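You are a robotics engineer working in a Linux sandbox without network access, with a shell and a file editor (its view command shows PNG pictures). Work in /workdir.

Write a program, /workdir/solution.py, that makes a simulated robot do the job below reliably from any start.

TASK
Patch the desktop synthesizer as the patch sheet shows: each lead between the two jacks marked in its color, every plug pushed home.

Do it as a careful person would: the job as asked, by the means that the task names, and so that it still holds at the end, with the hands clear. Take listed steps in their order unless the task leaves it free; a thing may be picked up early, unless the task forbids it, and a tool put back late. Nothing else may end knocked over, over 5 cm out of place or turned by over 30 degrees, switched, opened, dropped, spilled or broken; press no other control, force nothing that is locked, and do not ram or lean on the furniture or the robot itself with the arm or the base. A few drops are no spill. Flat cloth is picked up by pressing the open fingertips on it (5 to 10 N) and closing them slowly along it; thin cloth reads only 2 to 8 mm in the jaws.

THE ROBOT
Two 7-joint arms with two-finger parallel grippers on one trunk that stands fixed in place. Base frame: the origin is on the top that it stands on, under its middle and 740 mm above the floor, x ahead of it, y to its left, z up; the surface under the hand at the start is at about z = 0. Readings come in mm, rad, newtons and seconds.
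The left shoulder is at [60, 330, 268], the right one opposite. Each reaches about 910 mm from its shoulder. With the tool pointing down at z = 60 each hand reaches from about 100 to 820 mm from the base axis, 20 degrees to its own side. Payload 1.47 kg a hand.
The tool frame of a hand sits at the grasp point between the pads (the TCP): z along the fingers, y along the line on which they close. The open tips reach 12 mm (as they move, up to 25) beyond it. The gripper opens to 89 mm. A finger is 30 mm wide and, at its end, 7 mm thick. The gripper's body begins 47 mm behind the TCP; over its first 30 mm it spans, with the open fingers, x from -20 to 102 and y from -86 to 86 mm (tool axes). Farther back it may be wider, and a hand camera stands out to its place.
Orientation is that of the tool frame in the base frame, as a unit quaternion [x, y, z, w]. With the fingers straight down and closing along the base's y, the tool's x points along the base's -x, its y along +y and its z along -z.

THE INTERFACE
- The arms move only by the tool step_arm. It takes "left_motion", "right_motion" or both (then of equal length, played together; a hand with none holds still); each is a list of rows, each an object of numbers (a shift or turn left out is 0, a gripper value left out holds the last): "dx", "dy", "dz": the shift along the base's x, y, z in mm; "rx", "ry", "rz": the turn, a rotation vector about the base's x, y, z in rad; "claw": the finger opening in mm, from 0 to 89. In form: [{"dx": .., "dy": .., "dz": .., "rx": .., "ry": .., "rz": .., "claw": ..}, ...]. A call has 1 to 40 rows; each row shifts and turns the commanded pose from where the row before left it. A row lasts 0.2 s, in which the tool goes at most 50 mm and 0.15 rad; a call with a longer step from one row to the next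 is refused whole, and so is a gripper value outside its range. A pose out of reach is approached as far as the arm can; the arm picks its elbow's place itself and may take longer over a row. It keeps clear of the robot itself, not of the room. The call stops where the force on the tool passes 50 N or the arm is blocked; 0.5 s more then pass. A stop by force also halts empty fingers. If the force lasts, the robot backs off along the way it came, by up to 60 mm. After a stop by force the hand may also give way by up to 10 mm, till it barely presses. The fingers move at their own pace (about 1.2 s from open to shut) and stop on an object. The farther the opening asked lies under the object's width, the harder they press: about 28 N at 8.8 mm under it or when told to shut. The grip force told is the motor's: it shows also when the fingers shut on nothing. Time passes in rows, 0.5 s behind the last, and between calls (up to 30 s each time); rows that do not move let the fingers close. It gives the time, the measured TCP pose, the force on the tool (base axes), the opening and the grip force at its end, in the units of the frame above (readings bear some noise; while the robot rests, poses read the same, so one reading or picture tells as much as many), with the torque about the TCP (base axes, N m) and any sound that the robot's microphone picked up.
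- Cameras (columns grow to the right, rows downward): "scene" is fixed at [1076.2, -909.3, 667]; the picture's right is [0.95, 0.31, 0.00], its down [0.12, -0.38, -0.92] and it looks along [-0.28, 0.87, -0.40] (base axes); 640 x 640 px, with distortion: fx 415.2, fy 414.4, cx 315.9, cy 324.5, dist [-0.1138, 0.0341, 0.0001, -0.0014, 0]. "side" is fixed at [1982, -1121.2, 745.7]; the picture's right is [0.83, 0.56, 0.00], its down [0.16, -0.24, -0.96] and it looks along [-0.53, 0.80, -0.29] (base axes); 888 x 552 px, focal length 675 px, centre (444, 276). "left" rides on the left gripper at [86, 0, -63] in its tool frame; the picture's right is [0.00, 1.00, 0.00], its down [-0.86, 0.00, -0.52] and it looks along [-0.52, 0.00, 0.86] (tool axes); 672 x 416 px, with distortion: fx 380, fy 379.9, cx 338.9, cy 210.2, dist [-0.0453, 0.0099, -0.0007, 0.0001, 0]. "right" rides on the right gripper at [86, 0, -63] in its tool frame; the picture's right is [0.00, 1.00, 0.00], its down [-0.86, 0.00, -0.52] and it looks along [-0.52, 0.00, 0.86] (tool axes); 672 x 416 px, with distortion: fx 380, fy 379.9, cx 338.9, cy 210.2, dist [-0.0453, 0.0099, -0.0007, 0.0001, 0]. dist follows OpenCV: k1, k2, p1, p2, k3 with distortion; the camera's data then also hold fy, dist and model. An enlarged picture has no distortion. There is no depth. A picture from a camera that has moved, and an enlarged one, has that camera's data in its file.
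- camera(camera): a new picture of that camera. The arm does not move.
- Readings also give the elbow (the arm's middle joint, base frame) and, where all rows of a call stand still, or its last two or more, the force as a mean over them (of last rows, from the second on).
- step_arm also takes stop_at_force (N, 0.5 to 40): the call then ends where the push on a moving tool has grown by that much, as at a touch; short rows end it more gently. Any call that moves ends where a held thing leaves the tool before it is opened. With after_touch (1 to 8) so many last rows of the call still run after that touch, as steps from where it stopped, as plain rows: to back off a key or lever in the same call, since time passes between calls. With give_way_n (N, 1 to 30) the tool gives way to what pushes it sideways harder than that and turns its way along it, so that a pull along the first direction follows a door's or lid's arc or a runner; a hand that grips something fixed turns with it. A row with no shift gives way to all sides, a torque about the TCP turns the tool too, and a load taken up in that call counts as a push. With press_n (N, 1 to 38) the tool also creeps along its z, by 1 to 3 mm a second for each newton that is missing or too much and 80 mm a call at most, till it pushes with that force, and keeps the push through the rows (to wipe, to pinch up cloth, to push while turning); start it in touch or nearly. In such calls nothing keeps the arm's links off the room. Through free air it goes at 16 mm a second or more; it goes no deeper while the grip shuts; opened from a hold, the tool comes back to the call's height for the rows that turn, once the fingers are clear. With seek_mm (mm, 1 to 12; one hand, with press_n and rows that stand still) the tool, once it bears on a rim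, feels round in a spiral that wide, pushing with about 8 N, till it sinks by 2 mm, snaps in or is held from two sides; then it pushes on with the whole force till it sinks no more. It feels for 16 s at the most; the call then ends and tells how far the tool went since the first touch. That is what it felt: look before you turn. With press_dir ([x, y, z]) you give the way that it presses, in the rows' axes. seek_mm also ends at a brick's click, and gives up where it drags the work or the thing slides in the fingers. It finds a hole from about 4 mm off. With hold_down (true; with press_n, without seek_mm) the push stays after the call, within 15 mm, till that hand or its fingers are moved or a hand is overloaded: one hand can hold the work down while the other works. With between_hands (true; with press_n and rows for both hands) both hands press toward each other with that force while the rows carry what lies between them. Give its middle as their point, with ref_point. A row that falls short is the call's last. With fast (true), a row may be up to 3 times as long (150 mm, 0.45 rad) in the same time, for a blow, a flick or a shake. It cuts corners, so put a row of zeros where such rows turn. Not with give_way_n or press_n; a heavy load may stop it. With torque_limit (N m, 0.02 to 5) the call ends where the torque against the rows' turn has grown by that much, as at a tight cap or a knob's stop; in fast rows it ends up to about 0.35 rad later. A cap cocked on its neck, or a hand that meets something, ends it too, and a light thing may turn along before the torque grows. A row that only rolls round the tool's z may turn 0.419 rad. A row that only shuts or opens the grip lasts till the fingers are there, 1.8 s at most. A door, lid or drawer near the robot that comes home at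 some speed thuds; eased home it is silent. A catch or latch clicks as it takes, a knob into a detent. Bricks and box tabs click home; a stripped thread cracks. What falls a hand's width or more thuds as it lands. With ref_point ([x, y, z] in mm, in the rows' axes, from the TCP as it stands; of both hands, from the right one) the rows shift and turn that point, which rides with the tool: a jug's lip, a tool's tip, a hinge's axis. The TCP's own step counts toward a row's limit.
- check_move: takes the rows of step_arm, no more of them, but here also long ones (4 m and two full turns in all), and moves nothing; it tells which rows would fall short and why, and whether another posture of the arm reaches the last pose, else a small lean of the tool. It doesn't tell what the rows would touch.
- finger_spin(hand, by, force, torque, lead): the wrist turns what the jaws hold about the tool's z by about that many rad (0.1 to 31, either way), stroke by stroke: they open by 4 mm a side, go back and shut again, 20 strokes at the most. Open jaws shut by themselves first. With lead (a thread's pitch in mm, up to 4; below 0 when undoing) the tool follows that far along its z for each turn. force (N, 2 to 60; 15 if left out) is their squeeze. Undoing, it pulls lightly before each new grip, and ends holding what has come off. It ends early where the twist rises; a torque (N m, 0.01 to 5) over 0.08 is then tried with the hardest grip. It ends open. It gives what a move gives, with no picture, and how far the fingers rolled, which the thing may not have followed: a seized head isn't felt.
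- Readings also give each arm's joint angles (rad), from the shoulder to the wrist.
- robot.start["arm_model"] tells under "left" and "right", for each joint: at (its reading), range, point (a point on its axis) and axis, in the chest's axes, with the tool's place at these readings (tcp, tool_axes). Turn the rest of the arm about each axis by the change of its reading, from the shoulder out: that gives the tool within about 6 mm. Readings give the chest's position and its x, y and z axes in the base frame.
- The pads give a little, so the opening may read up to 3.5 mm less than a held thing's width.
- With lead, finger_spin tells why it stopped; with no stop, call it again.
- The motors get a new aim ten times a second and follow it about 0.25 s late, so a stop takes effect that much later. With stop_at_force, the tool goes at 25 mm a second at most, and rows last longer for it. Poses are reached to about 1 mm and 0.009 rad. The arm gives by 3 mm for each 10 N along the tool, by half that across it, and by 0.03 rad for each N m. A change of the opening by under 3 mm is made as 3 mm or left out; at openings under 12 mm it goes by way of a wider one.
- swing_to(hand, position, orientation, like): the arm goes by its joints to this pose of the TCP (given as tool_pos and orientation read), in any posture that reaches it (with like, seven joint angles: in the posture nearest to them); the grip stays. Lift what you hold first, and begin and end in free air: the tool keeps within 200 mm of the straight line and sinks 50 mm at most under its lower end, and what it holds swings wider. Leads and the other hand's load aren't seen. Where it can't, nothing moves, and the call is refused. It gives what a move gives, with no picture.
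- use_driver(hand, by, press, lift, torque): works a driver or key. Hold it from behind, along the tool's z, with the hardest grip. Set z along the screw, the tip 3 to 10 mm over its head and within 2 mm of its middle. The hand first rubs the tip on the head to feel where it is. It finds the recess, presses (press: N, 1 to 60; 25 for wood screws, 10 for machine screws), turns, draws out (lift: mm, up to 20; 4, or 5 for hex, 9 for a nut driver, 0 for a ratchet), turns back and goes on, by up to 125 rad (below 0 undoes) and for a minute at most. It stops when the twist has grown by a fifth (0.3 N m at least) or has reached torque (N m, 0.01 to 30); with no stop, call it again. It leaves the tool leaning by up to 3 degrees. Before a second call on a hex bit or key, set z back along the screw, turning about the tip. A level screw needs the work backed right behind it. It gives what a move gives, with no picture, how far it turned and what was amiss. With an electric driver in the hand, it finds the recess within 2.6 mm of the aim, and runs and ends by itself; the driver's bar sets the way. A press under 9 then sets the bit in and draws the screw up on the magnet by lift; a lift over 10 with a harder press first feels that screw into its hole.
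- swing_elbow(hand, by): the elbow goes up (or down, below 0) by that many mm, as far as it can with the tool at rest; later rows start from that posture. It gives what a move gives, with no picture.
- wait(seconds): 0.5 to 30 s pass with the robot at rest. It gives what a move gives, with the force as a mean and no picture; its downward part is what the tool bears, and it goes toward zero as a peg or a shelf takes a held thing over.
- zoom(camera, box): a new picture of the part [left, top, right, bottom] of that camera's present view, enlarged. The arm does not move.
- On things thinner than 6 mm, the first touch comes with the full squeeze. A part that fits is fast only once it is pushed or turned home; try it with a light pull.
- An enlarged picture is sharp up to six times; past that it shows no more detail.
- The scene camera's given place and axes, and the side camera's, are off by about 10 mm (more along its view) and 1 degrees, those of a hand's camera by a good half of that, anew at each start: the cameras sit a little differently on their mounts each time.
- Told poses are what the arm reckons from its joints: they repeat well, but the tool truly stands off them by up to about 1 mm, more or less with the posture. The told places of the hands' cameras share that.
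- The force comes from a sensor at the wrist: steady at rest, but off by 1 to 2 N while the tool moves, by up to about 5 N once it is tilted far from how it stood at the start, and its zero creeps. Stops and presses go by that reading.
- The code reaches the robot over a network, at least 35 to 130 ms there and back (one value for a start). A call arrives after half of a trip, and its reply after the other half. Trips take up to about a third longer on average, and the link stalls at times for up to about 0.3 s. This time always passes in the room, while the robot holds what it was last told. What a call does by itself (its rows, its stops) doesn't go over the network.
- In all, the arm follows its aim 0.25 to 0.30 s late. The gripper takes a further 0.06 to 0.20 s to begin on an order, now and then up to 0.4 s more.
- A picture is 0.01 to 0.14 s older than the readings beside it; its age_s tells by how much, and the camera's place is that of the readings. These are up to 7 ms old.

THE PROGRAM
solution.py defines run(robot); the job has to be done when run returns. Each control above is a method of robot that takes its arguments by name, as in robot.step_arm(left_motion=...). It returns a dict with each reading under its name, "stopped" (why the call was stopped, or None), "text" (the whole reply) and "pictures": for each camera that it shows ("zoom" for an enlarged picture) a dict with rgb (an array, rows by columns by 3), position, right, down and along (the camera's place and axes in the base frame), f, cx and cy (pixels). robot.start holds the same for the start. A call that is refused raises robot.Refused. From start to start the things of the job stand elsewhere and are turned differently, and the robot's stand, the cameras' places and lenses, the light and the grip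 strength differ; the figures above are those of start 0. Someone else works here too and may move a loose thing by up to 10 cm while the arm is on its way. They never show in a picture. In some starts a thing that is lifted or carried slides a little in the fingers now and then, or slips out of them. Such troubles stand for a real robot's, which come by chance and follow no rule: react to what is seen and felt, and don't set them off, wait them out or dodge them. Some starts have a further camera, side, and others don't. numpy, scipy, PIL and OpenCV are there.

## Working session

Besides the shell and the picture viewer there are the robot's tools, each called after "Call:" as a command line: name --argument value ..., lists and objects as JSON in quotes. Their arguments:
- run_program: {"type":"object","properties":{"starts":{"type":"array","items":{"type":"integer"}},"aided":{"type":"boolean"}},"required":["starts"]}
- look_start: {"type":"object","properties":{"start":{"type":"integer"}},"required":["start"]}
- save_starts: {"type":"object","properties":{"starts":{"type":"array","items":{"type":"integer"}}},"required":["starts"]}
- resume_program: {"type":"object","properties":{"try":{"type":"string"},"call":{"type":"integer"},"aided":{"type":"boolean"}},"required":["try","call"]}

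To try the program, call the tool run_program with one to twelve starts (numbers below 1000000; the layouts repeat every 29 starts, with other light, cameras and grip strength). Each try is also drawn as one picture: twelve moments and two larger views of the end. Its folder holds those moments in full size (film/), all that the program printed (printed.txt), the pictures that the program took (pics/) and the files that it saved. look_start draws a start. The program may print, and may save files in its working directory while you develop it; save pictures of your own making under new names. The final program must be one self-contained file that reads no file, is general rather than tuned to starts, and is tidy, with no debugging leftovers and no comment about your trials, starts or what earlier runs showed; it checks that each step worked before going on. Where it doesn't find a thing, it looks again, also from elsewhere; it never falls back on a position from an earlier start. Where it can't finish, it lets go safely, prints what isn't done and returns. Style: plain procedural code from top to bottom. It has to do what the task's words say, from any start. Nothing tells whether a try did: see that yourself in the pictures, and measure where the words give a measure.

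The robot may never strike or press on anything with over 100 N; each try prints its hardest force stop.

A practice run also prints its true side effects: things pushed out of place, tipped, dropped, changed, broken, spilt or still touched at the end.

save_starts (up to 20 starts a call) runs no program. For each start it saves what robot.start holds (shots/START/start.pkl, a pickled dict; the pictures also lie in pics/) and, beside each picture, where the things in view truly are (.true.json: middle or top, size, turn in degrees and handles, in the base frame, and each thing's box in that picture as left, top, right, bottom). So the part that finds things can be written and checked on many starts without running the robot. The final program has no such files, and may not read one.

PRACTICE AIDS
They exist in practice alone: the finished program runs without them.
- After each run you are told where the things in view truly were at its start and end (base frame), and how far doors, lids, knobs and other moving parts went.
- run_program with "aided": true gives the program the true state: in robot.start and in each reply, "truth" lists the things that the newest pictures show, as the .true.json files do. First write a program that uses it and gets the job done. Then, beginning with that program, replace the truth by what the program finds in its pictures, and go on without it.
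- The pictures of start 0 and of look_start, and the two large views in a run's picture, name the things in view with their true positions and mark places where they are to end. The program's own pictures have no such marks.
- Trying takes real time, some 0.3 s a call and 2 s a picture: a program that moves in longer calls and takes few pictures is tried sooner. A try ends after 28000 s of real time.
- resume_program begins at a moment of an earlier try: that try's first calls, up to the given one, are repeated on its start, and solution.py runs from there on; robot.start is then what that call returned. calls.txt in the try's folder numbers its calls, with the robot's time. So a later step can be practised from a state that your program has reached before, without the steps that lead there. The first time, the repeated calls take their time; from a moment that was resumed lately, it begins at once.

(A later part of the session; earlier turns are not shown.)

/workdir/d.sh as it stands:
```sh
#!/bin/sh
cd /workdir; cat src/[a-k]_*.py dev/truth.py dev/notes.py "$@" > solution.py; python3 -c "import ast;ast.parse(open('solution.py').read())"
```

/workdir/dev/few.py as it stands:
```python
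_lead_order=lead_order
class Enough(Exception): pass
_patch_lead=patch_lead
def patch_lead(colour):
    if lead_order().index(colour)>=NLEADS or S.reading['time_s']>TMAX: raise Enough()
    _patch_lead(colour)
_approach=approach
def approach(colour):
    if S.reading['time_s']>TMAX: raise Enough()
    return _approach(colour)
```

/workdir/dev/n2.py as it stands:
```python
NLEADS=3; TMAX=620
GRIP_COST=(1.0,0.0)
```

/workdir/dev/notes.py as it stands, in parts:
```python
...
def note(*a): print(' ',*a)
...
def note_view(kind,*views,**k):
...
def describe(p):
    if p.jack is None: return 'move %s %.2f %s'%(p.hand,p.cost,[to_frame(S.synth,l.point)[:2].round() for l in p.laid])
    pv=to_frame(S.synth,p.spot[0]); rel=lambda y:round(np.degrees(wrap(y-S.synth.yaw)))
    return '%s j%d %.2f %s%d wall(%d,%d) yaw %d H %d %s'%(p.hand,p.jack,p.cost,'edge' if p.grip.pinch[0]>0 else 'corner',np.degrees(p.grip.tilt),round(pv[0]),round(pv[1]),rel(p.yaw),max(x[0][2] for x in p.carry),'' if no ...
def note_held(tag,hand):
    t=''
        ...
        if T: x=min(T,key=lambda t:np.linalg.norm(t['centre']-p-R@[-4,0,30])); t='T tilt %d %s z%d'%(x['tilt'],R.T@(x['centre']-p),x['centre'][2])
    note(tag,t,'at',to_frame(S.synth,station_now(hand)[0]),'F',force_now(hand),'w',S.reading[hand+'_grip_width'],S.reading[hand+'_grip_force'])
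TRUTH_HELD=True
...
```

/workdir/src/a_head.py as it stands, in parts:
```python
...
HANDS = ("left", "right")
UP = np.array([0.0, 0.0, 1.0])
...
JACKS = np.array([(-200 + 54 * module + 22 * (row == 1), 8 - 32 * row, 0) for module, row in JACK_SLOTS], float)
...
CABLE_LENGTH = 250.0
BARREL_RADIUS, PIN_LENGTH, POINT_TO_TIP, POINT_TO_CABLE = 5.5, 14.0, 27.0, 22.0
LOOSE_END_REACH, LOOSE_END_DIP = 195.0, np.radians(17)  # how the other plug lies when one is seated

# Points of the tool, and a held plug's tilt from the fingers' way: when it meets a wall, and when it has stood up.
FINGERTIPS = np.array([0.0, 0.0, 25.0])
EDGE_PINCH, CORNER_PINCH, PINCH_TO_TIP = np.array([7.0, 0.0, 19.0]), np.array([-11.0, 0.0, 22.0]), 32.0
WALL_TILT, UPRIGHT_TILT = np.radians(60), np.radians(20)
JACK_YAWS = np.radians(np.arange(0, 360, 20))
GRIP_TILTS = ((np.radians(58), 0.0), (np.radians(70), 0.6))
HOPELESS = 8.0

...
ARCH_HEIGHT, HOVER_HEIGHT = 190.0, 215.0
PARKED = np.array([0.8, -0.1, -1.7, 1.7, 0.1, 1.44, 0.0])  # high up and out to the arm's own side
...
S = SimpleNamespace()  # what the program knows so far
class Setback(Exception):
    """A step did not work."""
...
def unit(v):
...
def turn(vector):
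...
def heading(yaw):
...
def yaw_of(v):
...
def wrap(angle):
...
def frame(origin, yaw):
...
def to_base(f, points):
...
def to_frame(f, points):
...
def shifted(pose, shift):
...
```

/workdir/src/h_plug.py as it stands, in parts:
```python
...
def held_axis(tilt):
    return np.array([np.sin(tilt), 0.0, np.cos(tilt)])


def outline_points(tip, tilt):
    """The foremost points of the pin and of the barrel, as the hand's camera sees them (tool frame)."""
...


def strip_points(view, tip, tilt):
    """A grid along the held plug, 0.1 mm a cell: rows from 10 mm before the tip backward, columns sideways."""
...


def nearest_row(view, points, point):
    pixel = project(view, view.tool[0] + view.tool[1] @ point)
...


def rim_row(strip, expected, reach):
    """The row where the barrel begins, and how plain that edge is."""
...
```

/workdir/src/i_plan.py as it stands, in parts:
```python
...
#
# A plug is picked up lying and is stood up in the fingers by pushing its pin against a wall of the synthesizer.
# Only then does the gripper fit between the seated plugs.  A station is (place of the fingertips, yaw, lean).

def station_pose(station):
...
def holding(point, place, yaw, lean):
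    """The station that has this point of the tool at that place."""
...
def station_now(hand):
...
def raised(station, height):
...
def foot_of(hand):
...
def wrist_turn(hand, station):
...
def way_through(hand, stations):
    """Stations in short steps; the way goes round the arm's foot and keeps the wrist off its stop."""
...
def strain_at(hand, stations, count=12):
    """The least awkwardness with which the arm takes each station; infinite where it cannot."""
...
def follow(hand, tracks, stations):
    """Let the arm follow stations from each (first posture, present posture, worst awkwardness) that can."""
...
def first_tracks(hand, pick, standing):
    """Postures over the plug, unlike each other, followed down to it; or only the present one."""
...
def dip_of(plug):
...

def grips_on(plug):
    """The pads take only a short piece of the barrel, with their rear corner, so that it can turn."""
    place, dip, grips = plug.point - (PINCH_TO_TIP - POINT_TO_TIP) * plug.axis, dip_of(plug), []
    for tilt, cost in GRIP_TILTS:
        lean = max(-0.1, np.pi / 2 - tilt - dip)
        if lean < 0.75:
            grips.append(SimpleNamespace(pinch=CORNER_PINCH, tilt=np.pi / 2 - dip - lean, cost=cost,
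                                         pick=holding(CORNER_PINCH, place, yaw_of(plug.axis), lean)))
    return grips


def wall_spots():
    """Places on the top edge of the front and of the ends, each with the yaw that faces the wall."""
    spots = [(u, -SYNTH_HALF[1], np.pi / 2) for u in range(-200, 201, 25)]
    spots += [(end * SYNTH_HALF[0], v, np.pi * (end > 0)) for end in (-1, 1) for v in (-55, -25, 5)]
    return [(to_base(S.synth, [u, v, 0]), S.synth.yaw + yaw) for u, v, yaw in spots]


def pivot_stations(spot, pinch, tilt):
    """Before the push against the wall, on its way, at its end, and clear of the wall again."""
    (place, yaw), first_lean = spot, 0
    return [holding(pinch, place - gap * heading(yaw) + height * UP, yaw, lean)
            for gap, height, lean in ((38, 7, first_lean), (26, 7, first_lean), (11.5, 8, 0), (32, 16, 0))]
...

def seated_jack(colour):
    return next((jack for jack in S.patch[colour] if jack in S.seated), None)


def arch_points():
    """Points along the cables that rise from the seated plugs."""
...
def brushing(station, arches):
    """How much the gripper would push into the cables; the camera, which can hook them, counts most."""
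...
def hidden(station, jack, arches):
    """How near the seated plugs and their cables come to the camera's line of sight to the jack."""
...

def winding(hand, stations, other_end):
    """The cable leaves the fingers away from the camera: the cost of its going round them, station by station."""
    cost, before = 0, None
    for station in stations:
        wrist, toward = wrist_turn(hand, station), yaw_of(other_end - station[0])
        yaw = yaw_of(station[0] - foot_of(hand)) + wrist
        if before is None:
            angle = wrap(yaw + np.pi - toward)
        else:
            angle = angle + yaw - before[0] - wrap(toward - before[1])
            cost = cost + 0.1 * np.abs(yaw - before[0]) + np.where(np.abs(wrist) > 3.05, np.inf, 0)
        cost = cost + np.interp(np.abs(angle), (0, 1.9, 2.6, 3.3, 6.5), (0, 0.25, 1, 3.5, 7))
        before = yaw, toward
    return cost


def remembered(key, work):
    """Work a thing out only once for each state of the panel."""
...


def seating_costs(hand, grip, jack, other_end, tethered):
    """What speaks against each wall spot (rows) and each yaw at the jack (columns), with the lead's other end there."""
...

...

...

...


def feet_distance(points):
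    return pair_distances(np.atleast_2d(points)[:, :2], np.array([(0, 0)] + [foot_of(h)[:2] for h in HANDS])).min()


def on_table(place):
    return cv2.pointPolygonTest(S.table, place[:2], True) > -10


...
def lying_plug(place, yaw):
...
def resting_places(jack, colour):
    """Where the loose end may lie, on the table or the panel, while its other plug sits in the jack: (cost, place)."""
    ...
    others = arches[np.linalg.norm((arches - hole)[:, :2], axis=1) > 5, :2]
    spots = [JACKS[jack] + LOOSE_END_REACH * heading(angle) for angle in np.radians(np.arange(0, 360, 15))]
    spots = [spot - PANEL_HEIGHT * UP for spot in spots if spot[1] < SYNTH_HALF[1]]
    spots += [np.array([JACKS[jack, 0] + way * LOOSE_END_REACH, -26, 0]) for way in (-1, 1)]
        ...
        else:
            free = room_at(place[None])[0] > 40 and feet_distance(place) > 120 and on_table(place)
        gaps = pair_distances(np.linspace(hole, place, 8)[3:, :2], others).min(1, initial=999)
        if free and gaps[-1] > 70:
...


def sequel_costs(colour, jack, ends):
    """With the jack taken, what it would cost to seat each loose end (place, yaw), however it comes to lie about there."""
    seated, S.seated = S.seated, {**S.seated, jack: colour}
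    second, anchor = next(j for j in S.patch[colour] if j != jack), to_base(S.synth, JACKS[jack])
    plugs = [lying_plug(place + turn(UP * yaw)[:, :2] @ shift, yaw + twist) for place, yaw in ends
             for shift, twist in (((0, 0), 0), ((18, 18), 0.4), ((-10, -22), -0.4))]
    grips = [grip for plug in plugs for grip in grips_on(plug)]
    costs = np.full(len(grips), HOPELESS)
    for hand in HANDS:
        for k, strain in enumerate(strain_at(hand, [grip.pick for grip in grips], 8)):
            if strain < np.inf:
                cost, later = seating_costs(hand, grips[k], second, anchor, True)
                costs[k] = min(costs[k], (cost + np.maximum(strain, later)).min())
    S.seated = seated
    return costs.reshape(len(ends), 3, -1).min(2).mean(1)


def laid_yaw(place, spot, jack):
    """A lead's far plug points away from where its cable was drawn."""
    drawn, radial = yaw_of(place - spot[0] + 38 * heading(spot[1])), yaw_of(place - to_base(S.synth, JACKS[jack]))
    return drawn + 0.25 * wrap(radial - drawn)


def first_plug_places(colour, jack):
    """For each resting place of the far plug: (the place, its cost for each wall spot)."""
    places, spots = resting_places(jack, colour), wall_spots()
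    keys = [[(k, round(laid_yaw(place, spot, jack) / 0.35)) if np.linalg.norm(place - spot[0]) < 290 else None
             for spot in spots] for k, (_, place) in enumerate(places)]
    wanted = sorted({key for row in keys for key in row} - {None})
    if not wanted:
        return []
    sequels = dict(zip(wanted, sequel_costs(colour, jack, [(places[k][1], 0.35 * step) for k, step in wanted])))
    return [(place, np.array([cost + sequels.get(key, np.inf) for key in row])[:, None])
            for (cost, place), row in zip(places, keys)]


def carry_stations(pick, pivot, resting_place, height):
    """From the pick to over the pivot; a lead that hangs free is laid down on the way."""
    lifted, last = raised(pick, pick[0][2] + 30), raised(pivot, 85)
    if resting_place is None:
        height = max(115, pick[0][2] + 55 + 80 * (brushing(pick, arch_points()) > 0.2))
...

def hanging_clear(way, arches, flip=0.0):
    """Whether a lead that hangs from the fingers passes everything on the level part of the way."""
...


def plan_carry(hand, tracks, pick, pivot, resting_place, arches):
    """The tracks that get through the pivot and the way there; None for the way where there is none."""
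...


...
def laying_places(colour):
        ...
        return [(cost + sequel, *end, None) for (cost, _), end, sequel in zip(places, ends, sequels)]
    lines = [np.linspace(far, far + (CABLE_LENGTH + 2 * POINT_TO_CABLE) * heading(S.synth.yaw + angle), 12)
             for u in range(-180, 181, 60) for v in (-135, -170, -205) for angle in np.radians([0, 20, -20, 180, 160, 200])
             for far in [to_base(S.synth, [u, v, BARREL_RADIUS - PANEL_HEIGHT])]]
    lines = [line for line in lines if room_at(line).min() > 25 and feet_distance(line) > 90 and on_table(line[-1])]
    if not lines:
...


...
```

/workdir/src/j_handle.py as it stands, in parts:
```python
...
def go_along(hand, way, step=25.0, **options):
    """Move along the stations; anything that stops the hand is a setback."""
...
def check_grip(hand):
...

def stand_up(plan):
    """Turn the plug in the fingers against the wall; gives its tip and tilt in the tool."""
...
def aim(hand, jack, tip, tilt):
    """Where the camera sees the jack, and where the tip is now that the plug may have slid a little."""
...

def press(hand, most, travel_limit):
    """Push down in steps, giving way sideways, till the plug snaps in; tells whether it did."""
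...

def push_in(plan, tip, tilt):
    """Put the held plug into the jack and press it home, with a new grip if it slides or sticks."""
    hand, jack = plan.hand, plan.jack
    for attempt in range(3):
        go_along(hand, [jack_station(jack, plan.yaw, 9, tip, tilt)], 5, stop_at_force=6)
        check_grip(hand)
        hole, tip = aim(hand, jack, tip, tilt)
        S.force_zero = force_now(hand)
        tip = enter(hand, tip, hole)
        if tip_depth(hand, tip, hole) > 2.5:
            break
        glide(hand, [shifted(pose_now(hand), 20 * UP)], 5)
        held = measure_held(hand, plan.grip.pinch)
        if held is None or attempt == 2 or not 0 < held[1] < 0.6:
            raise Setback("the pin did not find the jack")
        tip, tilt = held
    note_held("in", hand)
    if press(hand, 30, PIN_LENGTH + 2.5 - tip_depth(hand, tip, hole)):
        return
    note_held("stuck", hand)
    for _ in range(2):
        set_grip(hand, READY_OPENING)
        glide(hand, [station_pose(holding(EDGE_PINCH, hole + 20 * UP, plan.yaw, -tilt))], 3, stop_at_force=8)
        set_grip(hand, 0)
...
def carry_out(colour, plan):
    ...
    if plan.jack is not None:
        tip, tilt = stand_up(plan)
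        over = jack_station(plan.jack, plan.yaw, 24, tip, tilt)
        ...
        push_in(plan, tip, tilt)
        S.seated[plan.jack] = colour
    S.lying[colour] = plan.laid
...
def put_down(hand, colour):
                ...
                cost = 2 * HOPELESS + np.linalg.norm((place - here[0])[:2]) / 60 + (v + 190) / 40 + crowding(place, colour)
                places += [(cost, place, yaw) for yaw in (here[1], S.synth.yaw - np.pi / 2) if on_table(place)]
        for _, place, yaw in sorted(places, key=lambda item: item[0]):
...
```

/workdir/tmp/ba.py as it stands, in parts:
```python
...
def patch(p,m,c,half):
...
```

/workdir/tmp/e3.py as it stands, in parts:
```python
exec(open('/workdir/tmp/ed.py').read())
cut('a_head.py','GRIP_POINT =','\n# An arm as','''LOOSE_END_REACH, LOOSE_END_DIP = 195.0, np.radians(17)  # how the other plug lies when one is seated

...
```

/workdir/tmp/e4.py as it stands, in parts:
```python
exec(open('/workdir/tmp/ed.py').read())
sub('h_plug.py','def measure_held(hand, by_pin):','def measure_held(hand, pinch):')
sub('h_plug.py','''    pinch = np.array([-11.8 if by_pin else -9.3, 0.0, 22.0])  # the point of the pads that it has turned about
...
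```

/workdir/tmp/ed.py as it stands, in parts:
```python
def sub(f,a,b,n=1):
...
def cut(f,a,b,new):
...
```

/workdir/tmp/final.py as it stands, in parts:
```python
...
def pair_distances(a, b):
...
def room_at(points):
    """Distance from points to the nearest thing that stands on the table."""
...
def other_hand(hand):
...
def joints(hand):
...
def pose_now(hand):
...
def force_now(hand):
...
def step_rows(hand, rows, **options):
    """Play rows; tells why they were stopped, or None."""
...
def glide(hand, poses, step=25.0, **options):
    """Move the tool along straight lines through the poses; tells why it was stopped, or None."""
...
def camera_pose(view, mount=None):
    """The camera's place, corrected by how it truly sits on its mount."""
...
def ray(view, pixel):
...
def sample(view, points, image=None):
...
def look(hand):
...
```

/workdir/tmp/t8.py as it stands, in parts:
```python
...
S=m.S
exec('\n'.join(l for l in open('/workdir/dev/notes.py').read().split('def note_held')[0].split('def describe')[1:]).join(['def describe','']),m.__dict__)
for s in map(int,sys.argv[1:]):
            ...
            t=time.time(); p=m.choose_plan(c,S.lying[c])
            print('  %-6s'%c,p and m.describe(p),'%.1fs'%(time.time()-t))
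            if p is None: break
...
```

```bash
cd /workdir; cp -r src tmp/src_020; cat > tmp/e.py <<'E'
exec(open('/workdir/tmp/ed.py').read())
cut('a_head.py','# Points of the tool, and','JACK_YAWS','''# Points of the tool, and a held plug's tilt from the fingers' way: as picked (each with a cost), and once it stands.
FINGERTIPS, PINCH, PINCH_TO_TIP = np.array([0.0, 0.0, 25.0]), np.array([-11.0, 0.0, 22.0]), 32.0
GRIP_TILTS, UPRIGHT_TILT = ((np.radians(58), 0.0), (np.radians(70), 0.6)), np.radians(20)
''')
sub('a_head.py','GRIP_TILTS = ((np.radians(58), 0.0), (np.radians(70), 0.6))\n','')
sub('a_head.py','BARREL_RADIUS, PIN_LENGTH, POINT_TO_TIP, POINT_TO_CABLE = 5.5, 14.0, 27.0, 22.0','BARREL_RADIUS, PIN_RADIUS, PIN_LENGTH, POINT_TO_TIP, POINT_TO_CABLE = 5.5, 1.75, 14.0, 27.0, 22.0')
sub('i_plan.py','''# A plug is picked up lying and is stood up in the fingers by pushing its pin against a wall of the synthesizer.
# Only then does the gripper fit between the seated plugs.  A station is (place of the fingertips, yaw, lean).
''','''# A plug is picked up lying, and so sits aslant in the fingers.  Its tip is set into the jack's mouth and the hand
# goes on over the jack, which stands the plug up.  A station is (place of the fingertips, yaw, lean).
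''')
cut('i_plan.py','def grips_on(plug):','def seated_jack','''def grips_on(plug):
    """The pads take only a short piece of the barrel, with their rear corner, so that it can turn."""
    place, dip, grips = plug.point - (PINCH_TO_TIP - POINT_TO_TIP) * plug.axis, dip_of(plug), []
    for tilt, cost in GRIP_TILTS:
        lean = max(-0.1, np.pi / 2 - tilt - dip)
        if lean < 0.75:
            grips.append(SimpleNamespace(tilt=np.pi / 2 - dip - lean, cost=cost,
                                         pick=holding(PINCH, place, yaw_of(plug.axis), lean)))
    return grips


def jack_station(jack, yaw, back, height):
    """The pinch so far before the jack and so high over it."""
    return holding(PINCH, to_base(S.synth, JACKS[jack] + UP * height) - back * heading(yaw), yaw, -UPRIGHT_TILT)


def seating_stations(jack, yaw):
    """Looking at the jack, with the tip in its mouth, and with the plug at home."""
    return [jack_station(jack, yaw, back, height) for back, height in ((19, 40), (21, 22), (0, PINCH_TO_TIP - PIN_LENGTH))]


''')
cut('i_plan.py','def winding(','def remembered','''def winding(hand, stations, other_end):
    """The cable leaves the fingers away from the camera: the cost of its going round them at the last station."""
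    cost, before = 0, None
    for station in stations:
        wrist, toward = wrist_turn(hand, station), yaw_of(other_end - station[0])
        yaw = yaw_of(station[0] - foot_of(hand)) + wrist
        if before is None:
            angle = wrap(yaw + np.pi - toward)
        else:
            angle = angle + yaw - before[0] - wrap(toward - before[1])
            cost = 0.1 * np.abs(yaw - before[0])
        before = yaw, toward
    cost = cost + np.where(np.abs(wrist) > 3.05, np.inf, 0)
    return cost + np.interp(np.abs(angle), (0, 1.9, 2.6, 3.3, 6.5), (0, 0.25, 1, 3.5, 7))


''')
cut('i_plan.py','def seating_costs(','def feet_distance','''def seating_costs(hand, jack, other_end, pick=None):
    """What speaks against each yaw at the jack, and the arm's strain; the pick is given if the other end is seated."""
    def at_the_jack():
        stations, arches = [seating_stations(jack, yaw) for yaw in S.synth.yaw + JACK_YAWS], arch_points()
        return (strain_at(hand, [station for three in stations for station in three[1:]]).reshape(-1, 2).max(1),
                np.array([brushing(home, arches) + hidden(first, jack, arches) for first, _, home in stations]))

    strain, cost = remembered((hand, "jack", jack), at_the_jack)
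    last = to_base(S.synth, JACKS[jack]), S.synth.yaw + JACK_YAWS
    return cost + winding(hand, [last] if pick is None else [pick, last], other_end), strain


''')
sub('i_plan.py','''def on_table(place):
    return cv2.pointPolygonTest(S.table, place[:2], True) > -10
''','''def table_margin(place):
    """How far the place lies within that part of the table on which things were seen."""
    return cv2.pointPolygonTest(S.table, place[:2], True)
''')
sub('i_plan.py','''    spots = [JACKS[jack] + LOOSE_END_REACH * heading(angle) for angle in np.radians(np.arange(0, 360, 15))]
''','''    spots = [JACKS[jack] + (LOOSE_END_REACH - 25 * (k % 2)) * heading(k * np.pi / 18) for k in range(36)]
''')
sub('i_plan.py','''            free = room_at(place[None])[0] > 40 and feet_distance(place) > 120 and on_table(place)
''','''            free = room_at(place[None])[0] > 40 and feet_distance(place) > 120 and table_margin(place) > 5
            cost = max(0, 45 - table_margin(place)) / 30
''')
sub('i_plan.py','on_table(line[-1])','table_margin(line[-1]) > 10')
cut('i_plan.py','def sequel_costs(','def hanging_clear','''def sequel_costs(colour, jack, ends):
    """With the jack taken, the cost of seating each loose end (place, yaw), however it comes to lie about there."""
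    seated, S.seated = S.seated, {**S.seated, jack: colour}
    second, anchor = next(j for j in S.patch[colour] if j != jack), to_base(S.synth, JACKS[jack])
    plugs = [lying_plug(place + turn(UP * yaw)[:, :2] @ shift, yaw + twist) for place, yaw in ends
             for shift, twist in (((0, 0), 0), ((18, 18), 0.3), ((-10, -22), -0.3))]
    grips = [grip for plug in plugs for grip in grips_on(plug)]
    costs = np.full(len(grips), HOPELESS)
    for hand in HANDS:
        for k, strain in enumerate(strain_at(hand, [grip.pick for grip in grips], 8)):
            if strain < np.inf:
                cost, later = seating_costs(hand, second, anchor, grips[k].pick)
                costs[k] = min(costs[k], grips[k].cost + (cost + np.maximum(strain, later)).min())
    S.seated = seated
    return costs.reshape(len(ends), 3, -1).min(2).mean(1)


def loose_ends(colour, jack):
    """How the far plug could lie, pointing away from the jack: (cost till it is seated too, place, yaw)."""
    def work():
        places = resting_places(jack, colour)
        ends = [(place, yaw_of(place - to_base(S.synth, JACKS[jack]))) for _, place in places]
        sequels = sequel_costs(colour, jack, ends) if ends else []
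        return [(cost + sequel, *end) for (cost, _), end, sequel in zip(places, ends, sequels)]

    return remembered(("ends", jack), work)


def carry_stations(pick, last, resting_place, arches, hanging_height):
    """From the pick to the last station, over the cables between; a lead that hangs free is laid down on the way."""
    first = pick[0] if resting_place is None else resting_place + 65 * heading(last[1])
    near = pair_distances(arches[:, :2], np.linspace(first, last[0], 12)[:, :2]).min(1) < 35
    height = np.clip(arches[near, 2].max(initial=0) + 35, 135, 225)
    if resting_place is None:
        middle = [raised(pick, max(height, pick[0][2] + 55))]
    else:
        middle = [raised((pick[0] - 60 * heading(pick[1]), pick[1], 0), hanging_height)]
        middle += [raised((first + share * (last[0] - first), last[1], 0), z) for share, z in
                   ((0, hanging_height), (0, first[2] + 285), (0.35, max(first[2] + 235, height)))]
    return [pick, raised(pick, pick[0][2] + 30), *middle, raised((*last[:2], 0), height), last]


''')
cut('i_plan.py','def plan_carry(','    lines = [np.linspace(far','''def clear_way(hand, make_stations, arches, hanging, flip=0.0):
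    """The way through the stations made for the least height at which a hanging lead passes everything, or None."""
    for height in (345, 400, 470):
        way = way_through(hand, make_stations(height))
        if not hanging or hanging_clear(way, arches, flip):
            return way
    return None


def seating_choices(colour, plugs, standing):
    """Every way to seat one of the plugs, as (hoped cost, cost without strain, taking, jack, far plug's pose, yaw)."""
    anchor, choices = seated_jack(colour), []
    if anchor is None:
        ends = [(jack, *end) for jack in S.patch[colour] for end in loose_ends(colour, jack)]
    else:
        ends = [(jack, 0, to_base(S.synth, JACKS[anchor]), 0) for jack in S.patch[colour] if jack != anchor]
    for hand in [standing] if standing else HANDS:
        switch = 0.3 * (np.abs(joints(other_hand(hand)) - PARKED).max() > 0.35)
        for plug, grip in ((plug, grip) for plug in plugs for grip in grips_on(plug)):
            taking = SimpleNamespace(hand=hand, plug=plug, grip=grip, tracks=first_tracks(hand, grip.pick, standing),
                                     misses={})
            for jack, end_cost, *end in ends if len(taking.tracks[0]) else []:
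                cost, strain = seating_costs(hand, jack, end[0], None if anchor is None else grip.pick)
                cost = cost + end_cost + switch + grip.cost
                hope = cost + np.maximum(strain, taking.tracks[2].min())
                choices += [(hope[k], cost[k], taking, jack, end, S.synth.yaw + JACK_YAWS[k])
                            for k in np.flatnonzero(hope < np.inf)]
    return sorted(choices, key=lambda choice: choice[0])


def plan_plug(colour, plugs, standing=None):
    """The best plan found to seat one of these plugs, or None; a standing hand starts from its present posture."""
    arches, hanging, best, effort = arch_points(), seated_jack(colour) is None, None, 0
    for hope, cost, taking, jack, end, yaw in seating_choices(colour, plugs, standing):
        if effort > 250 or best and (hope > best.cost - 0.1 or effort > 40):
            break
        if taking.misses.get((jack, yaw), 0) > 3:
            continue
        hand, pick, seating = taking.hand, taking.grip.pick, seating_stations(jack, yaw)
        carry = clear_way(hand, lambda height: carry_stations(pick, seating[0], end[0] if hanging else None, arches, height),
                          arches, hanging)
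        if carry is not None:
            effort += 1
            first, _, worst = follow(hand, taking.tracks, carry + way_through(hand, seating + [raised(seating[-1], HOVER_HEIGHT)]))
            taking.misses[jack, yaw] = taking.misses.get((jack, yaw), 0) + 1
            if len(first) and (best is None or cost + worst.min() < best.cost):
                best = SimpleNamespace(cost=cost + worst.min(), hand=hand, posture=first[worst.argmin()], carry=carry,
                                       plug=taking.plug, pick=pick, tilt=taking.grip.tilt, jack=jack, yaw=yaw,
                                       laid=[lying_plug(*end)] * hanging)
    return best


def laying_places(colour):
    """Where to put a lead down for a better pick: (cost, held plug's place, its yaw, the far plug's place or None)."""
    if seated_jack(colour) is not None:
        return [(*end, None) for end in loose_ends(colour, seated_jack(colour))]
''')
cut('h_plug.py','def outline_points','def strip_points','')
cut('h_plug.py','def nearest_row',None,'''def rim_row(strip, bulge):
    """The row where the barrel begins, and how plain that edge is."""
    rows, columns = np.arange(165, len(strip) - 22), np.arange(25, 96)
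    edge = rows[:, None] + (bulge * (50 - np.sqrt(2500 - (columns - 60) ** 2))).astype(int)
    roots = np.sqrt(cv2.GaussianBlur(strip, (0, 0), 2.0) + 4)
    contrast = np.percentile(np.linalg.norm(roots[edge + 3, columns] - roots[edge - 3, columns], axis=2), 40, axis=1)
    return rows[contrast.argmax()], contrast.max()


def pin_column(strip, rim):
    """The column along which the strip's middle differs most from its sides."""
    roots = np.sqrt(cv2.GaussianBlur(strip, (0, 0), 1.2) + 4)[rim - 85:rim - 10]
    scores = []
    for column in range(45, 76):
        sides = roots[:, column - 28:column - 21].mean(1), roots[:, column + 22:column + 29].mean(1)
        rest = np.linalg.norm(roots[:, column - 17:column + 18] - (sides[0] + sides[1])[:, None] / 2, axis=2)
        scores.append(rest.mean() - 0.5 * np.linalg.norm(sides[0] - sides[1], axis=1).mean())
    return 45 + np.argmax(scores)


def held_picture(hand, tip, around=()):
    position, axes = pose_now(hand)
    corners = tip + np.array([[x, y, z] for x in (-20, 12) for y in (-14, 14) for z in (-22, 10)])
    return look_closer(hand, np.array([*(corners @ axes.T + position), *around]))


def held_plugs(view, tilt):
    """The picture leaves the held plug's tilt open: gives tilts, and for each the middle of the pin's round end."""
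    tip = PINCH + PINCH_TO_TIP * held_axis(tilt)
    points = strip_points(view, tip, tilt)
    strip = sample(view, points).astype(np.float32)
    camera = (camera_pose(view)[0] - view.tool[0]) @ view.tool[1]
    rim, contrast = rim_row(strip, 1 / np.tan(np.arccos(unit(tip - camera) @ held_axis(tilt))))
    if contrast < 0.5:
        raise Setback("no plug shows in the fingers")
    seen = (points[rim, pin_column(strip, rim)] - view.tool[0]) @ view.tool[1]
    tilts = np.radians(np.arange(5, 85, 0.25))
    axes, sight = held_axis(tilts), seen - camera
    rims = PINCH + 4.9 * held_axis(tilts + np.pi / 2)
    lengths = np.cross(camera - rims, sight)[:, 1] / np.cross(axes, sight)[:, 1] + PIN_LENGTH - PIN_RADIUS
    note("rim", rim, "contrast", contrast, "y", seen[1], "L", np.interp(tilt, tilts, lengths) + PIN_RADIUS)
    return tilts, PINCH + lengths[:, None] * axes + [0, seen[1], 0]
''')
sub('h_plug.py','np.array([np.sin(tilt), 0.0, np.cos(tilt)])','np.stack([np.sin(tilt), np.zeros_like(tilt, float), np.cos(tilt)], -1)')
cut('j_handle.py','def stand_up','def press(','''def aim(hand, jack, tilt):
    """Where the camera sees the jack, and how it sees the plug."""
    place = to_base(S.synth, JACKS[jack])
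    view = held_picture(hand, PINCH + PINCH_TO_TIP * held_axis(tilt), place + 17 * heading(np.arange(8) * np.pi / 4))
    note_view("aim", view, jack=jack, tilt=tilt)
    tilts, balls = held_plugs(view, tilt)
    spots = {number: pixel for number, pixel in spot_jacks(view, S.synth, 8).items() if number == jack}
    if not spots:
        view = look(hand)
        spots = fit_synth(view, S.synth, (12, 5))[1]
    if not spots:
        raise Setback("the jack is not where it was")
    offsets = []
    for number, pixel in spots.items():
        camera, sight = ray(view, pixel)
        offsets.append(camera + sight * (place[2] - camera[2]) / sight[2] - to_base(S.synth, JACKS[number]))
    offset = np.median(offsets, 0)
    note("hole offset", offset, len(spots))
    S.synth = frame(S.synth.origin + 0.3 * offset, S.synth.yaw)
    return place + offset, tilts, balls


def tool_point(hand, point):
    position, axes = pose_now(hand)
    return position + point @ axes.T


def feel_tilt(hand, hole, tilt, tilts, balls):
    """Touch the panel beside the jack: gives the plug's tilt and where the pin's round end is in the tool."""
    axes = pose_now(hand)[1]
    beside = hole + 5 * axes[:, 1] - axes @ balls[np.abs(tilts - tilt).argmin()]
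    glide(hand, [(np.r_[beside[:2], pose_now(hand)[0][2] - 5], axes)], 4, stop_at_force=3)
    if not glide(hand, [shifted(pose_now(hand), (hole[2] + 14 - tool_point(hand, PINCH)[2]) * UP)], 1.2, stop_at_force=2.5):
        raise Setback("the pin did not meet the panel")
    best = np.abs(tool_point(hand, balls)[:, 2] - PIN_RADIUS - hole[2]).argmin()
    note_held("touch %d %s" % (np.degrees(tilts[best]), balls[best]), hand)
    return tilts[best], balls[best]


def stand_up(hand, hole, yaw, ball):
    """Set the tip into the jack's mouth and, pressing lightly, take the pinch on over the jack."""
    axes, ahead = pose_now(hand)[1], heading(yaw)
    glide(hand, [shifted(pose_now(hand), 4 * UP)], 4)
    for height in (3.5, 2.3, 1.1):
        glide(hand, [(hole - ahead + (PIN_RADIUS + height) * UP - axes @ ball, axes)], 3)
    for _ in range(12):
        rest = (hole - tool_point(hand, PINCH)) @ ahead
        if rest < 0.5:
            break
        steps = int(min(4, np.ceil(rest)))
        shift = ahead * min(rest / steps, 1.0)
        step_rows(hand, [{}] * (5 * (_ == 0)) + [dict(dx=shift[0], dy=shift[1])] * steps, press_n=3, press_dir=[0, 0, -1])
        note_held("arc %s" % ((tool_point(hand, PINCH) - hole) @ np.c_[ahead, axes[:, 1], UP]), hand, ahead)
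    return np.linalg.norm(ball - PINCH) + PIN_RADIUS - (tool_point(hand, PINCH) - hole)[2]


''')
cut('j_handle.py','    for attempt in range(3):\n        go_along(hand, [jack_station','    note_held("stuck"','''    for attempt in range(3):
        go_along(hand, seating_stations(jack, plan.yaw)[:1], 5, stop_at_force=6)
        check_grip(hand)
        hole, tilts, balls = aim(hand, jack, tilt)
        S.force_zero = force_now(hand)
        tilt, ball = feel_tilt(hand, hole, tilt, tilts, balls)
        depth = stand_up(hand, hole, plan.yaw, ball)
        note("depth", depth)
        if 2.5 < depth < 9 or attempt == 0 and depth > 1 and np.linalg.norm(force_now(hand)[:2]) > 3:
            break
        glide(hand, [shifted(pose_now(hand), 12 * UP)], 5)
        if attempt == 2:
            raise Setback("the pin did not find the jack")
    if press(hand, 30, PIN_LENGTH + 2.5 - depth):
        return
''')
sub('j_handle.py','def push_in(plan, tip, tilt):','def push_in(plan):')
sub('j_handle.py','hand, jack = plan.hand, plan.jack\n','hand, jack, tilt = plan.hand, plan.jack, plan.tilt\n')
sub('j_handle.py','holding(EDGE_PINCH, hole + 20 * UP, plan.yaw, -tilt)','holding(np.array([0, 0, 19]), hole + 20 * UP, plan.yaw, -UPRIGHT_TILT)')
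cut('j_handle.py','        tip, tilt = stand_up(plan)','        S.seated[plan.jack]','        push_in(plan)\n')
sub('j_handle.py','if on_table(place)]','if table_margin(place) > 10]')
s=open('/workdir/dev/notes.py').read()
i=s.index("    pv=to_frame"); j=s.index("def note_held")
s=s[:i]+'''    rel=lambda y:round(np.degrees(wrap(y-S.synth.yaw)))
    return '%s j%d %.1f t%d yaw %d H %d %s'%(p.hand[0],p.jack,p.cost,np.degrees(p.tilt),rel(p.yaw),max(x[0][2] for x in p.carry),'' if not p.laid else 'rest %s %d'%(to_frame(S.synth,p.laid[0].point).round().astype(int),rel(yaw_of(p.laid[0].axis))))
'''+s[j:]
s=s.replace("def note_held(tag,hand):","def note_held(tag,hand,ahead=None):").replace("""    note(tag,t,'at',to_frame(S.synth,station_now(hand)[0]),'F',force_now(hand),'w',S.reading[hand+'_grip_width'],S.reading[hand+'_grip_force'])""","""    a=heading(station_now(hand)[1]); note(tag,t,'F',force_now(hand)@np.c_[a,np.cross(a,UP),UP],'w%.1f'%S.reading[hand+'_grip_width'])""")
open('/workdir/dev/notes.py','w').write(s)
E
python3 tmp/e.py; sed -i "s/print('  %-6s'%c,p and m.describe(p),'%.1fs'%(time.time()-t))/print(c[:3] if k==0 else '  |',p and m.describe(p),'%.0fs'%(time.time()-t),end='\\\\n' if p is None or k==3 or p.jack is not None and m.loose_count(c)==1 else '')/" tmp/t8.py;  ./b.sh dev/truth.py; (python3 tmp/t8.py 0 4 > tmp/o1.txt & python3 tmp/t8.py 1 6 > tmp/o2.txt; wait); cat tmp/o1.txt tmp/o2.txt | cut -c1-200
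```

```text
start 0 feet [ 214.9  347.4 -445.   342.3]
red r j1 0.9 t58 yaw 160 H 345 rest [ -53 -141  -41] -30 2s  | r j2 0.6 t58 yaw -20 H 135  0s
ora r j5 1.2 t58 yaw -20 H 345 rest [-190 -161  -41] -120 2s  | r j4 0.4 t58 yaw -100 H 135  0s
yel l j8 2.1 t58 yaw -20 H 345 rest [-136 -161  -41] -120 2s  | l j3 1.3 t58 yaw -60 H 225  0s
gre r j7 2.3 t58 yaw 0 H 345 rest [-201 -186  -41] -130 5s  | r j10 0.8 t58 yaw -80 H 193  0s
pin l j14 1.4 t58 yaw 0 H 345 rest [ -57 -149  -41] -140 2s  | l j9 0.7 t58 yaw -100 H 216  0s
pur r j12 4.8 t58 yaw 40 H 345 rest [-131 -141  -41] -150 6s  | r j13 2.4 t58 yaw -160 H 214  0s
blu l j11 2.4 t58 yaw -40 H 345 rest [ -71 -154  -41] -130 2s  | l j17 0.7 t58 yaw -20 H 135  0s
whi l j15 1.4 t58 yaw -100 H 345 rest [ 253 -123  -41] -20 2s  | l j18 0.5 t58 yaw -20 H 135  0s
start 4 feet [-192.  -204.2  462.1 -115.6]
red None 1s
ora l j5 7.0 t70 yaw -20 H 345 rest [-275  -59  -41] -160 1s  | r j4 1.5 t58 yaw -40 H 225  0s
yel l j8 2.4 t58 yaw -20 H 345 rest [ -38 -162  -41] -90 3s  | r j3 1.2 t58 yaw -60 H 225  0s
gre None 2s
pin l j14 1.4 t58 yaw 40 H 345 rest [ -17 -154  -41] -130 1s  | r j9 1.0 t58 yaw -80 H 217  0s
pur None 1s
blu l j11 2.5 t58 yaw 80 H 345 rest [ -20 -184  -41] -110 1s  | r j17 0.8 t58 yaw -120 H 135  0s
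whi l j18 2.1 t58 yaw -80 H 345 rest [345  38 -41] 10 2s  | l j15 1.2 t58 yaw -60 H 225  0s
start 1 feet [-530.5 -140.4  128.  -184. ]
whi move right 2.27 [array([-336.,  -69.]), array([ -60., -170.])] 2s  | l j15 4.7 t58 yaw 60 H 345 rest [ -79 -181  -41] -140 1s  | move left 3.51 [array([ -79., -181.])] 1s  | move left 3.51 [array(
blu r j11 3.9 t58 yaw 60 H 470 rest [ -71 -154  -41] -130 1s  | move left 2.01 [array([ -71., -154.])] 1s  | move left 2.01 [array([ -71., -154.])] 1s  | move left 2.01 [array([ -71., -154.])] 1s
pur l j12 4.5 t58 yaw 100 H 345 rest [-179  -26    9] 171 2s  | l j13 2.8 t58 yaw -40 H 135  0s
pin r j14 10.3 t70 yaw 80 H 345 rest [275  43 -41] 20 1s  | r j9 1.9 t58 yaw -180 H 225  0s
gre r j10 2.6 t58 yaw -160 H 345 rest [ -18 -184  -41] -100 1s  | move left 1.45 [array([ -18., -184.])] 1s  | move left 1.45 [array([ -18., -184.])] 1s  | move left 1.45 [array([ -18., -184.])] 1s
yel r j3 6.5 t70 yaw -100 H 470 rest [-291    6  -41] 170 2s  | l j8 2.6 t58 yaw -60 H 135  0s
ora r j5 2.8 t58 yaw -160 H 345 rest [ -34 -152  -41] -70 2s  | l j4 0.6 t58 yaw -80 H 147  0s
red r j2 1.6 t58 yaw -160 H 345 rest [ -88 -152  -41] -70 2s  | l j1 0.8 t58 yaw -60 H 135  0s
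start 6 feet [-507.2 -184.1  152.8 -179.6]
whi move right 2.05 [array([-336.,  -69.]), array([ -60., -170.])] 1s  | l j15 4.6 t58 yaw 60 H 345 rest [ -39 -186  -41] -130 1s  | move left 3.35 [array([ -39., -186.])] 1s  | move left 3.35 [array(
blu r j11 3.9 t58 yaw 60 H 400 rest [ -71 -154  -41] -130 2s  | l j17 2.8 t58 yaw -160 H 217  0s
pur r j13 3.3 t58 yaw -160 H 345 rest [ -28 -161  -41] -120 2s  | l j12 0.6 t58 yaw -120 H 172  0s
pin r j14 10.9 t58 yaw 80 H 345 rest [275  43 -41] 20 2s  | r j9 2.2 t70 yaw -180 H 225  0s
gre r j10 2.2 t58 yaw -160 H 345 rest [ -18 -184  -41] -100 1s  | l j7 0.6 t58 yaw -100 H 135  0s
yel r j3 7.3 t70 yaw -100 H 470 rest [-291    6  -41] 170 2s  | l j8 2.5 t58 yaw -60 H 135  0s
ora r j5 2.2 t58 yaw -160 H 345 rest [ -58 -184  -41] -80 1s  | l j4 0.6 t58 yaw -80 H 147  0s
red r j2 1.7 t58 yaw -160 H 345 rest [ -88 -152  -41] -70 2s  | l j1 0.9 t58 yaw -60 H 135  0s
```

```bash
cd /workdir; echo "NLEADS=2; TMAX=480" > dev/n2.py; ./d.sh dev/n2.py dev/few.py; grep -n 'def grips_on' -A3 solution.py | head -2
```

```text
1052:def grips_on(plug):
1053-    """The pads take only a short piece of the barrel, with their rear corner, so that it can turn."""
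```

Call:
run_program --starts '[0,2]' --aided true

```text
start 0: the program ran to its end; ended at 459 s after 367 calls; force stops 0; side effects: none; picture: runs/021_start0/film.png
truly, at the start (base frame, mm): red mini lead middle [489.0, -176.0, 11.0]; red mini plug middle [643.0, -178.0, 14.0], turned -93.0 degrees; red mini plug middle [336.0, -174.0, 14.0], turned 87.0 degrees; orange mini lead middle [488.0, -240.0, 11.0]; orange mini plug middle [642.0, -242.0, 14.0], turned -93.0 degrees; orange mini plug middle [335.0, -238.0, 14.0], turned 87.0 degrees; yellow mini lead middle [481.0, 430.0, 11.0]; yellow mini plug middle [635.0, 426.0, 14.0], turned -94.0 degrees; yellow mini plug middle [328.0, 434.0, 14.0], turned 86.0 degrees; green mini lead middle [489.0, -208.0, 11.0]; green mini plug middle [642.0, -210.0, 14.0], turned -93.0 degrees; green mini plug middle [335.0, -206.0, 14.0], turned 87.0 degrees; blue mini lead middle [483.0, 494.0, 11.0]; blue mini plug middle [636.0, 490.0, 14.0], turned -94.0 degrees; purple mini lead middle [490.0, -144.0, 11.0]; purple mini plug middle [643.0, -146.0, 14.0], turned -93.0 degrees
truly, at the end (base frame, mm): red mini lead middle [408.0, -65.0, 139.0]; red mini plug middle [394.0, -32.0, 58.0], turned -110.0 degrees; red mini plug middle [456.0, -88.0, 57.0], turned 70.0 degrees; orange mini lead middle [419.0, -20.0, 142.0]; orange mini plug middle [457.0, -34.0, 57.0], turned 123.0 degrees; orange mini plug middle [395.0, 22.0, 57.0], turned -112.0 degrees; yellow mini lead middle [481.0, 430.0, 11.0]; yellow mini plug middle [635.0, 426.0, 14.0], turned -94.0 degrees; yellow mini plug middle [328.0, 434.0, 14.0], turned 86.0 degrees; green mini lead middle [489.0, -208.0, 11.0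]; green mini plug middle [642.0, -210.0, 14.0], turned -93.0 degrees; green mini plug middle [335.0, -206.0, 14.0], turned 87.0 degrees; blue mini lead middle [483.0, 494.0, 11.0]; blue mini plug middle [636.0, 490.0, 14.0], turned -94.0 degrees; blue mini plug middle [329.0, 498.0, 14.0], turned 86.0 degrees; purple mini lead middle [490.0, -144.0, 11.0]

start 2: the program ran to its end; ended at 482 s after 385 calls; force stops 0; side effects: none; picture: runs/021_start2/film.png
truly, at the start (base frame, mm): red mini lead middle [507.0, -374.0, 11.0]; red mini plug middle [660.0, -372.0, 14.0], turned -92.0 degrees; red mini plug middle [353.0, -376.0, 14.0], turned 88.0 degrees; orange mini lead middle [508.0, -438.0, 11.0]; orange mini plug middle [661.0, -436.0, 14.0], turned -92.0 degrees; orange mini plug middle [354.0, -440.0, 14.0], turned 88.0 degrees; yellow mini lead middle [485.0, 234.0, 11.0]; yellow mini plug middle [638.0, 234.0, 14.0], turned -92.0 degrees; green mini lead middle [507.0, -406.0, 11.0]; green mini plug middle [661.0, -404.0, 14.0], turned -92.0 degrees; green mini plug middle [354.0, -408.0, 14.0], turned 88.0 degrees; blue mini lead middle [485.0, 298.0, 11.0]; blue mini plug middle [638.0, 298.0, 14.0], turned -92.0 degrees; purple mini lead middle [506.0, -342.0, 11.0]; purple mini plug middle [660.0, -340.0, 14.0], turned -92.0 degrees; purple mini plug middle [353.0, -344.0, 14.0], turned 88.0 degrees
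truly, at the end (base frame, mm): red mini lead middle [462.0, -190.0, 74.0]; red mini plug middle [532.0, -150.0, 16.0], turned -110.0 degrees; red mini plug middle [488.0, -261.0, 57.0], turned 78.0 degrees; orange mini lead middle [508.0, -438.0, 11.0]; orange mini plug middle [661.0, -436.0, 14.0], turned -91.0 degrees; orange mini plug middle [354.0, -440.0, 14.0], turned 89.0 degrees; yellow mini lead middle [485.0, 234.0, 11.0]; yellow mini plug middle [638.0, 234.0, 14.0], turned -92.0 degrees; yellow mini plug middle [332.0, 234.0, 14.0], turned 88.0 degrees; green mini lead middle [507.0, -406.0, 11.0]; green mini plug middle [661.0, -404.0, 14.0], turned -92.0 degrees; green mini plug middle [354.0, -408.0, 14.0], turned 88.0 degrees; blue mini lead middle [485.0, 298.0, 11.0]; blue mini plug middle [638.0, 298.0, 14.0], turned -92.0 degrees; blue mini plug middle [332.0, 298.0, 14.0], turned 88.0 degrees; purple mini lead middle [506.0, -342.0, 11.0]
```

```bash
cd /workdir; cat > l.sh <<'E'
#!/bin/sh
# l.sh run start [extra-exclude]
grep -v -E "found|^  ${3:+|$3}" /workdir/runs/$1_start$2/log.txt | cut -c1-140 | tr -s ' '
E
chmod +x l.sh; ./l.sh 021 0 | head -100
```

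```text
 106.8 calibrated 14 [406.2 113.1 50. ] [-5.4 1. 12. 4.3 -6.3 -7.5] [-4.1 -4.5 3.6 1.1 0.1 -9.8] own 0.51
 181.5 plan red l j1 1.1 t58 yaw 160 H 345 rest [ -53 -141 -41] -30
 199.3 seen 0.93 [-288. 56.5 -35. ] yaw 90 dip -2 off 2 err [-1.4 -0.3 1.5] 2 deg
 199.3 then l j1 1.1 t58 yaw 160 H 345 rest [ -53 -141 -41] -30
 209.2 picked T tilt 90 [-1.1 -0.6 30.4] z14 F [-1.5 1.3 0.4] w11.2
 222.4 rim 224 contrast 5.81 y -0.40 L 34.33
 222.4 hole offset [-1.4 0.2 0. ] 1
 226.4 touch 53 [14.6 -0.4 41.1] T tilt 35 [-0.9 -0.5 30.6] z67 F [0.1 1.3 1.3] w11.2
 232.5 arc [-15.5 -0. 25.5] T tilt 34 [-2.8 -0.3 30.1] z65 F [-1.5 1.2 3.5] w11.2
 234.0 arc [-13.3 0.5 26.5] T tilt 30 [-3.6 -0.3 30.4] z66 F [-3.6 1.6 3.2] w11.2
 235.5 arc [-9. 0.1 28. ] T tilt 21 [-5.3 0.3 31.6] z67 F [-4.3 2.4 4.4] w11.2
 237.1 arc [-4.3 0.3 28.9] T tilt 13 [-6.8 -0.1 32.1] z68 F [-3. 0.5 3.8] w11.2
 238.6 arc [ 0.1 0.5 28.5] T tilt 5 [-8.7 -0.1 33.5] z67 F [-2.7 0.4 1.6] w11.2
 238.6 depth 5.22
 244.5 press 10.3 [-0.3 -1.1 8.5] True
 250.6 == red 1 real 326 cpu 28
 250.6 plan red l j2 0.4 t58 yaw -20 H 135 
 264.2 seen 0.97 [ -56.8 -229.3 -41.2] yaw -68 dip 17 off 87 err [ 0.1 0.8 -0.2] 1 deg
 264.2 then l j2 0.6 t58 yaw -20 H 135 
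 273.9 picked T tilt 73 [-0.6 0.6 27.8] z7 F [-1. -0.1 0.2] w11.2
 281.5 rim 244 contrast 3.09 y -0.10 L 32.41
 281.5 hole offset [-0.8 1.5 0. ] 1
 285.3 touch 62 [16.7 -0.1 36.6] T tilt 39 [-1.3 0.5 27.9] z66 F [ 0.3 0.7 -0.1] w11.2
 291.3 arc [-18.3 0.3 21.4] T tilt 39 [-3.1 0.3 27. ] z64 F [ 1.3 -2.3 8. ] w11.2
 292.8 arc [-14.4 -0. 19.3] T tilt 34 [-6.9 0.2 25.1] z65 F [-1.4 -0.1 2.6] w11.2
 294.3 arc [-13.2 -0. 19.7] T tilt 32 [-7.4 -0.1 24.6] z66 F [-4.6 0.2 4. ] w11.2
 295.9 arc [-10.5 0.2 21.1] T tilt 24 [-8.6 0.2 25.4] z67 F [-6. 0.5 3.9] w11.2
 297.4 arc [-5.5 0.2 21.8] T tilt 13 [-9.1 -0.3 26.4] z67 F [-4.4 0.3 4.1] w11.2
 298.9 arc [-1.4 0.3 21.3] T tilt 4 [-10.2 -0.6 26.3] z67 F [-4.7 0. 2.6] w11.2
 300.0 arc [-0.2 0. 21.5] T tilt 2 [-10. 0.3 26.5] z67 F [-4.8 0.9 2. ] w11.2
 300.0 depth 11.51
 304.2 press 5.4 [-2.9 1.8 13.9] False
 305.8 stuck T tilt 2 [-10.7 0.6 27.4] z61 F [-0.9 2.5 3.2] w11.2
 310.4 regrip T tilt 1 [ 0.4 -0.2 25.6] z62 F [ 0.8 3.5 -0.2] w11.2
 315.4 press 3.9 [-0.3 1. 15.5] True
 321.9 == red 2 real 454 cpu 30
 321.9 plan orange r j5 1.5 t58 yaw -20 H 345 rest [-190 -161 -41] -120
 344.6 seen 0.91 [-353.9 54.4 -35.6] yaw 90 dip -3 off 0 err [-2.5 1.1 0.9] 3 deg
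 344.6 then r j5 1.3 t58 yaw -20 H 345 rest [-190 -161 -41] -120
 354.9 picked T tilt 90 [ 0.4 1. 30.1] z14 F [-2.1 0.1 0.9] w11.2
 370.1 rim 214 contrast 2.38 y -0.20 L 35.48
 370.1 hole offset [ 0.4 -1.2 0. ] 1
 373.4 touch 53 [15.5 -0.2 41.8] T tilt 35 [ 1.2 -1.3 30.8] z67 F [0.8 0.8 0.2] w11.2
 379.7 arc [-16.6 0.6 25.7] T tilt 34 [-0.6 -1.3 29.6] z65 F [-3.9 -0.7 5.3] w11.2
 381.2 arc [-14. 0.6 27. ] T tilt 28 [-2.1 -1.8 30.4] z66 F [-5. -1.9 6. ] w11.2
 382.7 arc [-8.4 0.8 28.7] T tilt 18 [-3.9 -1.2 31.8] z67 F [-2.9 -1.4 4.1] w11.2
 384.2 arc [-4.7 0.7 28.8] T tilt 12 [-5.5 -1.7 32.6] z67 F [-3.5 -1.4 4.3] w11.2
 385.7 arc [-0.9 0.5 28.8] T tilt 5 [-7. -1.3 33.2] z67 F [-2.8 -1.9 2.3] w11.2
 386.7 arc [-0.5 0.6 28.8] T tilt 4 [-7.3 -1.4 33.3] z67 F [-2.7 -1.5 2.5] w11.2
 387.6 arc [ 0.9 0.5 28.6] T tilt 2 [-7.9 -1.7 33.3] z67 F [-2.8 -1.3 3.8] w11.2
 387.6 depth 6.19
 394.2 press 9.7 [-1.1 0.6 15.4] True
 400.6 == orange 3 real 598 cpu 33
 400.6 plan orange r j4 0.4 t58 yaw -100 H 135 
 412.2 seen 0.80 [-185. -127.4 -28.6] yaw -46 dip 51 off 35 err [-0.3 -2. 1.9] 7 deg
 412.2 then r j4 0.4 t44 yaw -100 H 135 
 424.1 picked T tilt 45 [-2.9 -1.2 32. ] z15 F [1.1 0.6 0. ] w11.6
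 431.2 rim 225 contrast 3.09 y -0.90 L 33.24
 431.2 hole offset [ 1.1 -0.4 0. ] 1
 434.7 touch 49 [13.4 -0.9 42.6] T tilt 31 [-3.8 -0.3 31.6] z68 F [ 1.7 -0.2 0.6] w11.6
 440.8 arc [-15.4 -0.2 26. ] T tilt 33 [-4.1 -0.7 31.2] z65 F [-1.7 -0.3 4.4] w11.2
 442.3 arc [-11.1 -0. 28.2] T tilt 24 [-6.1 -0.3 32.1] z67 F [-2.1 0.4 4.9] w11.2
 443.8 arc [-6.3 0.2 29.2] T tilt 16 [-7.5 -1.1 33.7] z67 F [-1.8 -0.3 4.4] w11.2
 445.3 arc [-1.4 0.8 29. ] T tilt 7 [-9.2 -1.2 34.2] z67 F [-0.5 -0.7 1.3] w11.2
 446.5 arc [ 0.2 0.6 28.5] T tilt 4 [-10.9 -1.1 34.3] z67 F [-0.8 1. 2.8] w11.2
 446.5 depth 5.17
 452.3 press 10.0 [ 0. -0.7 10.4] True
 458.6 == orange 4 real 720 cpu 33
 458.6 enough
```

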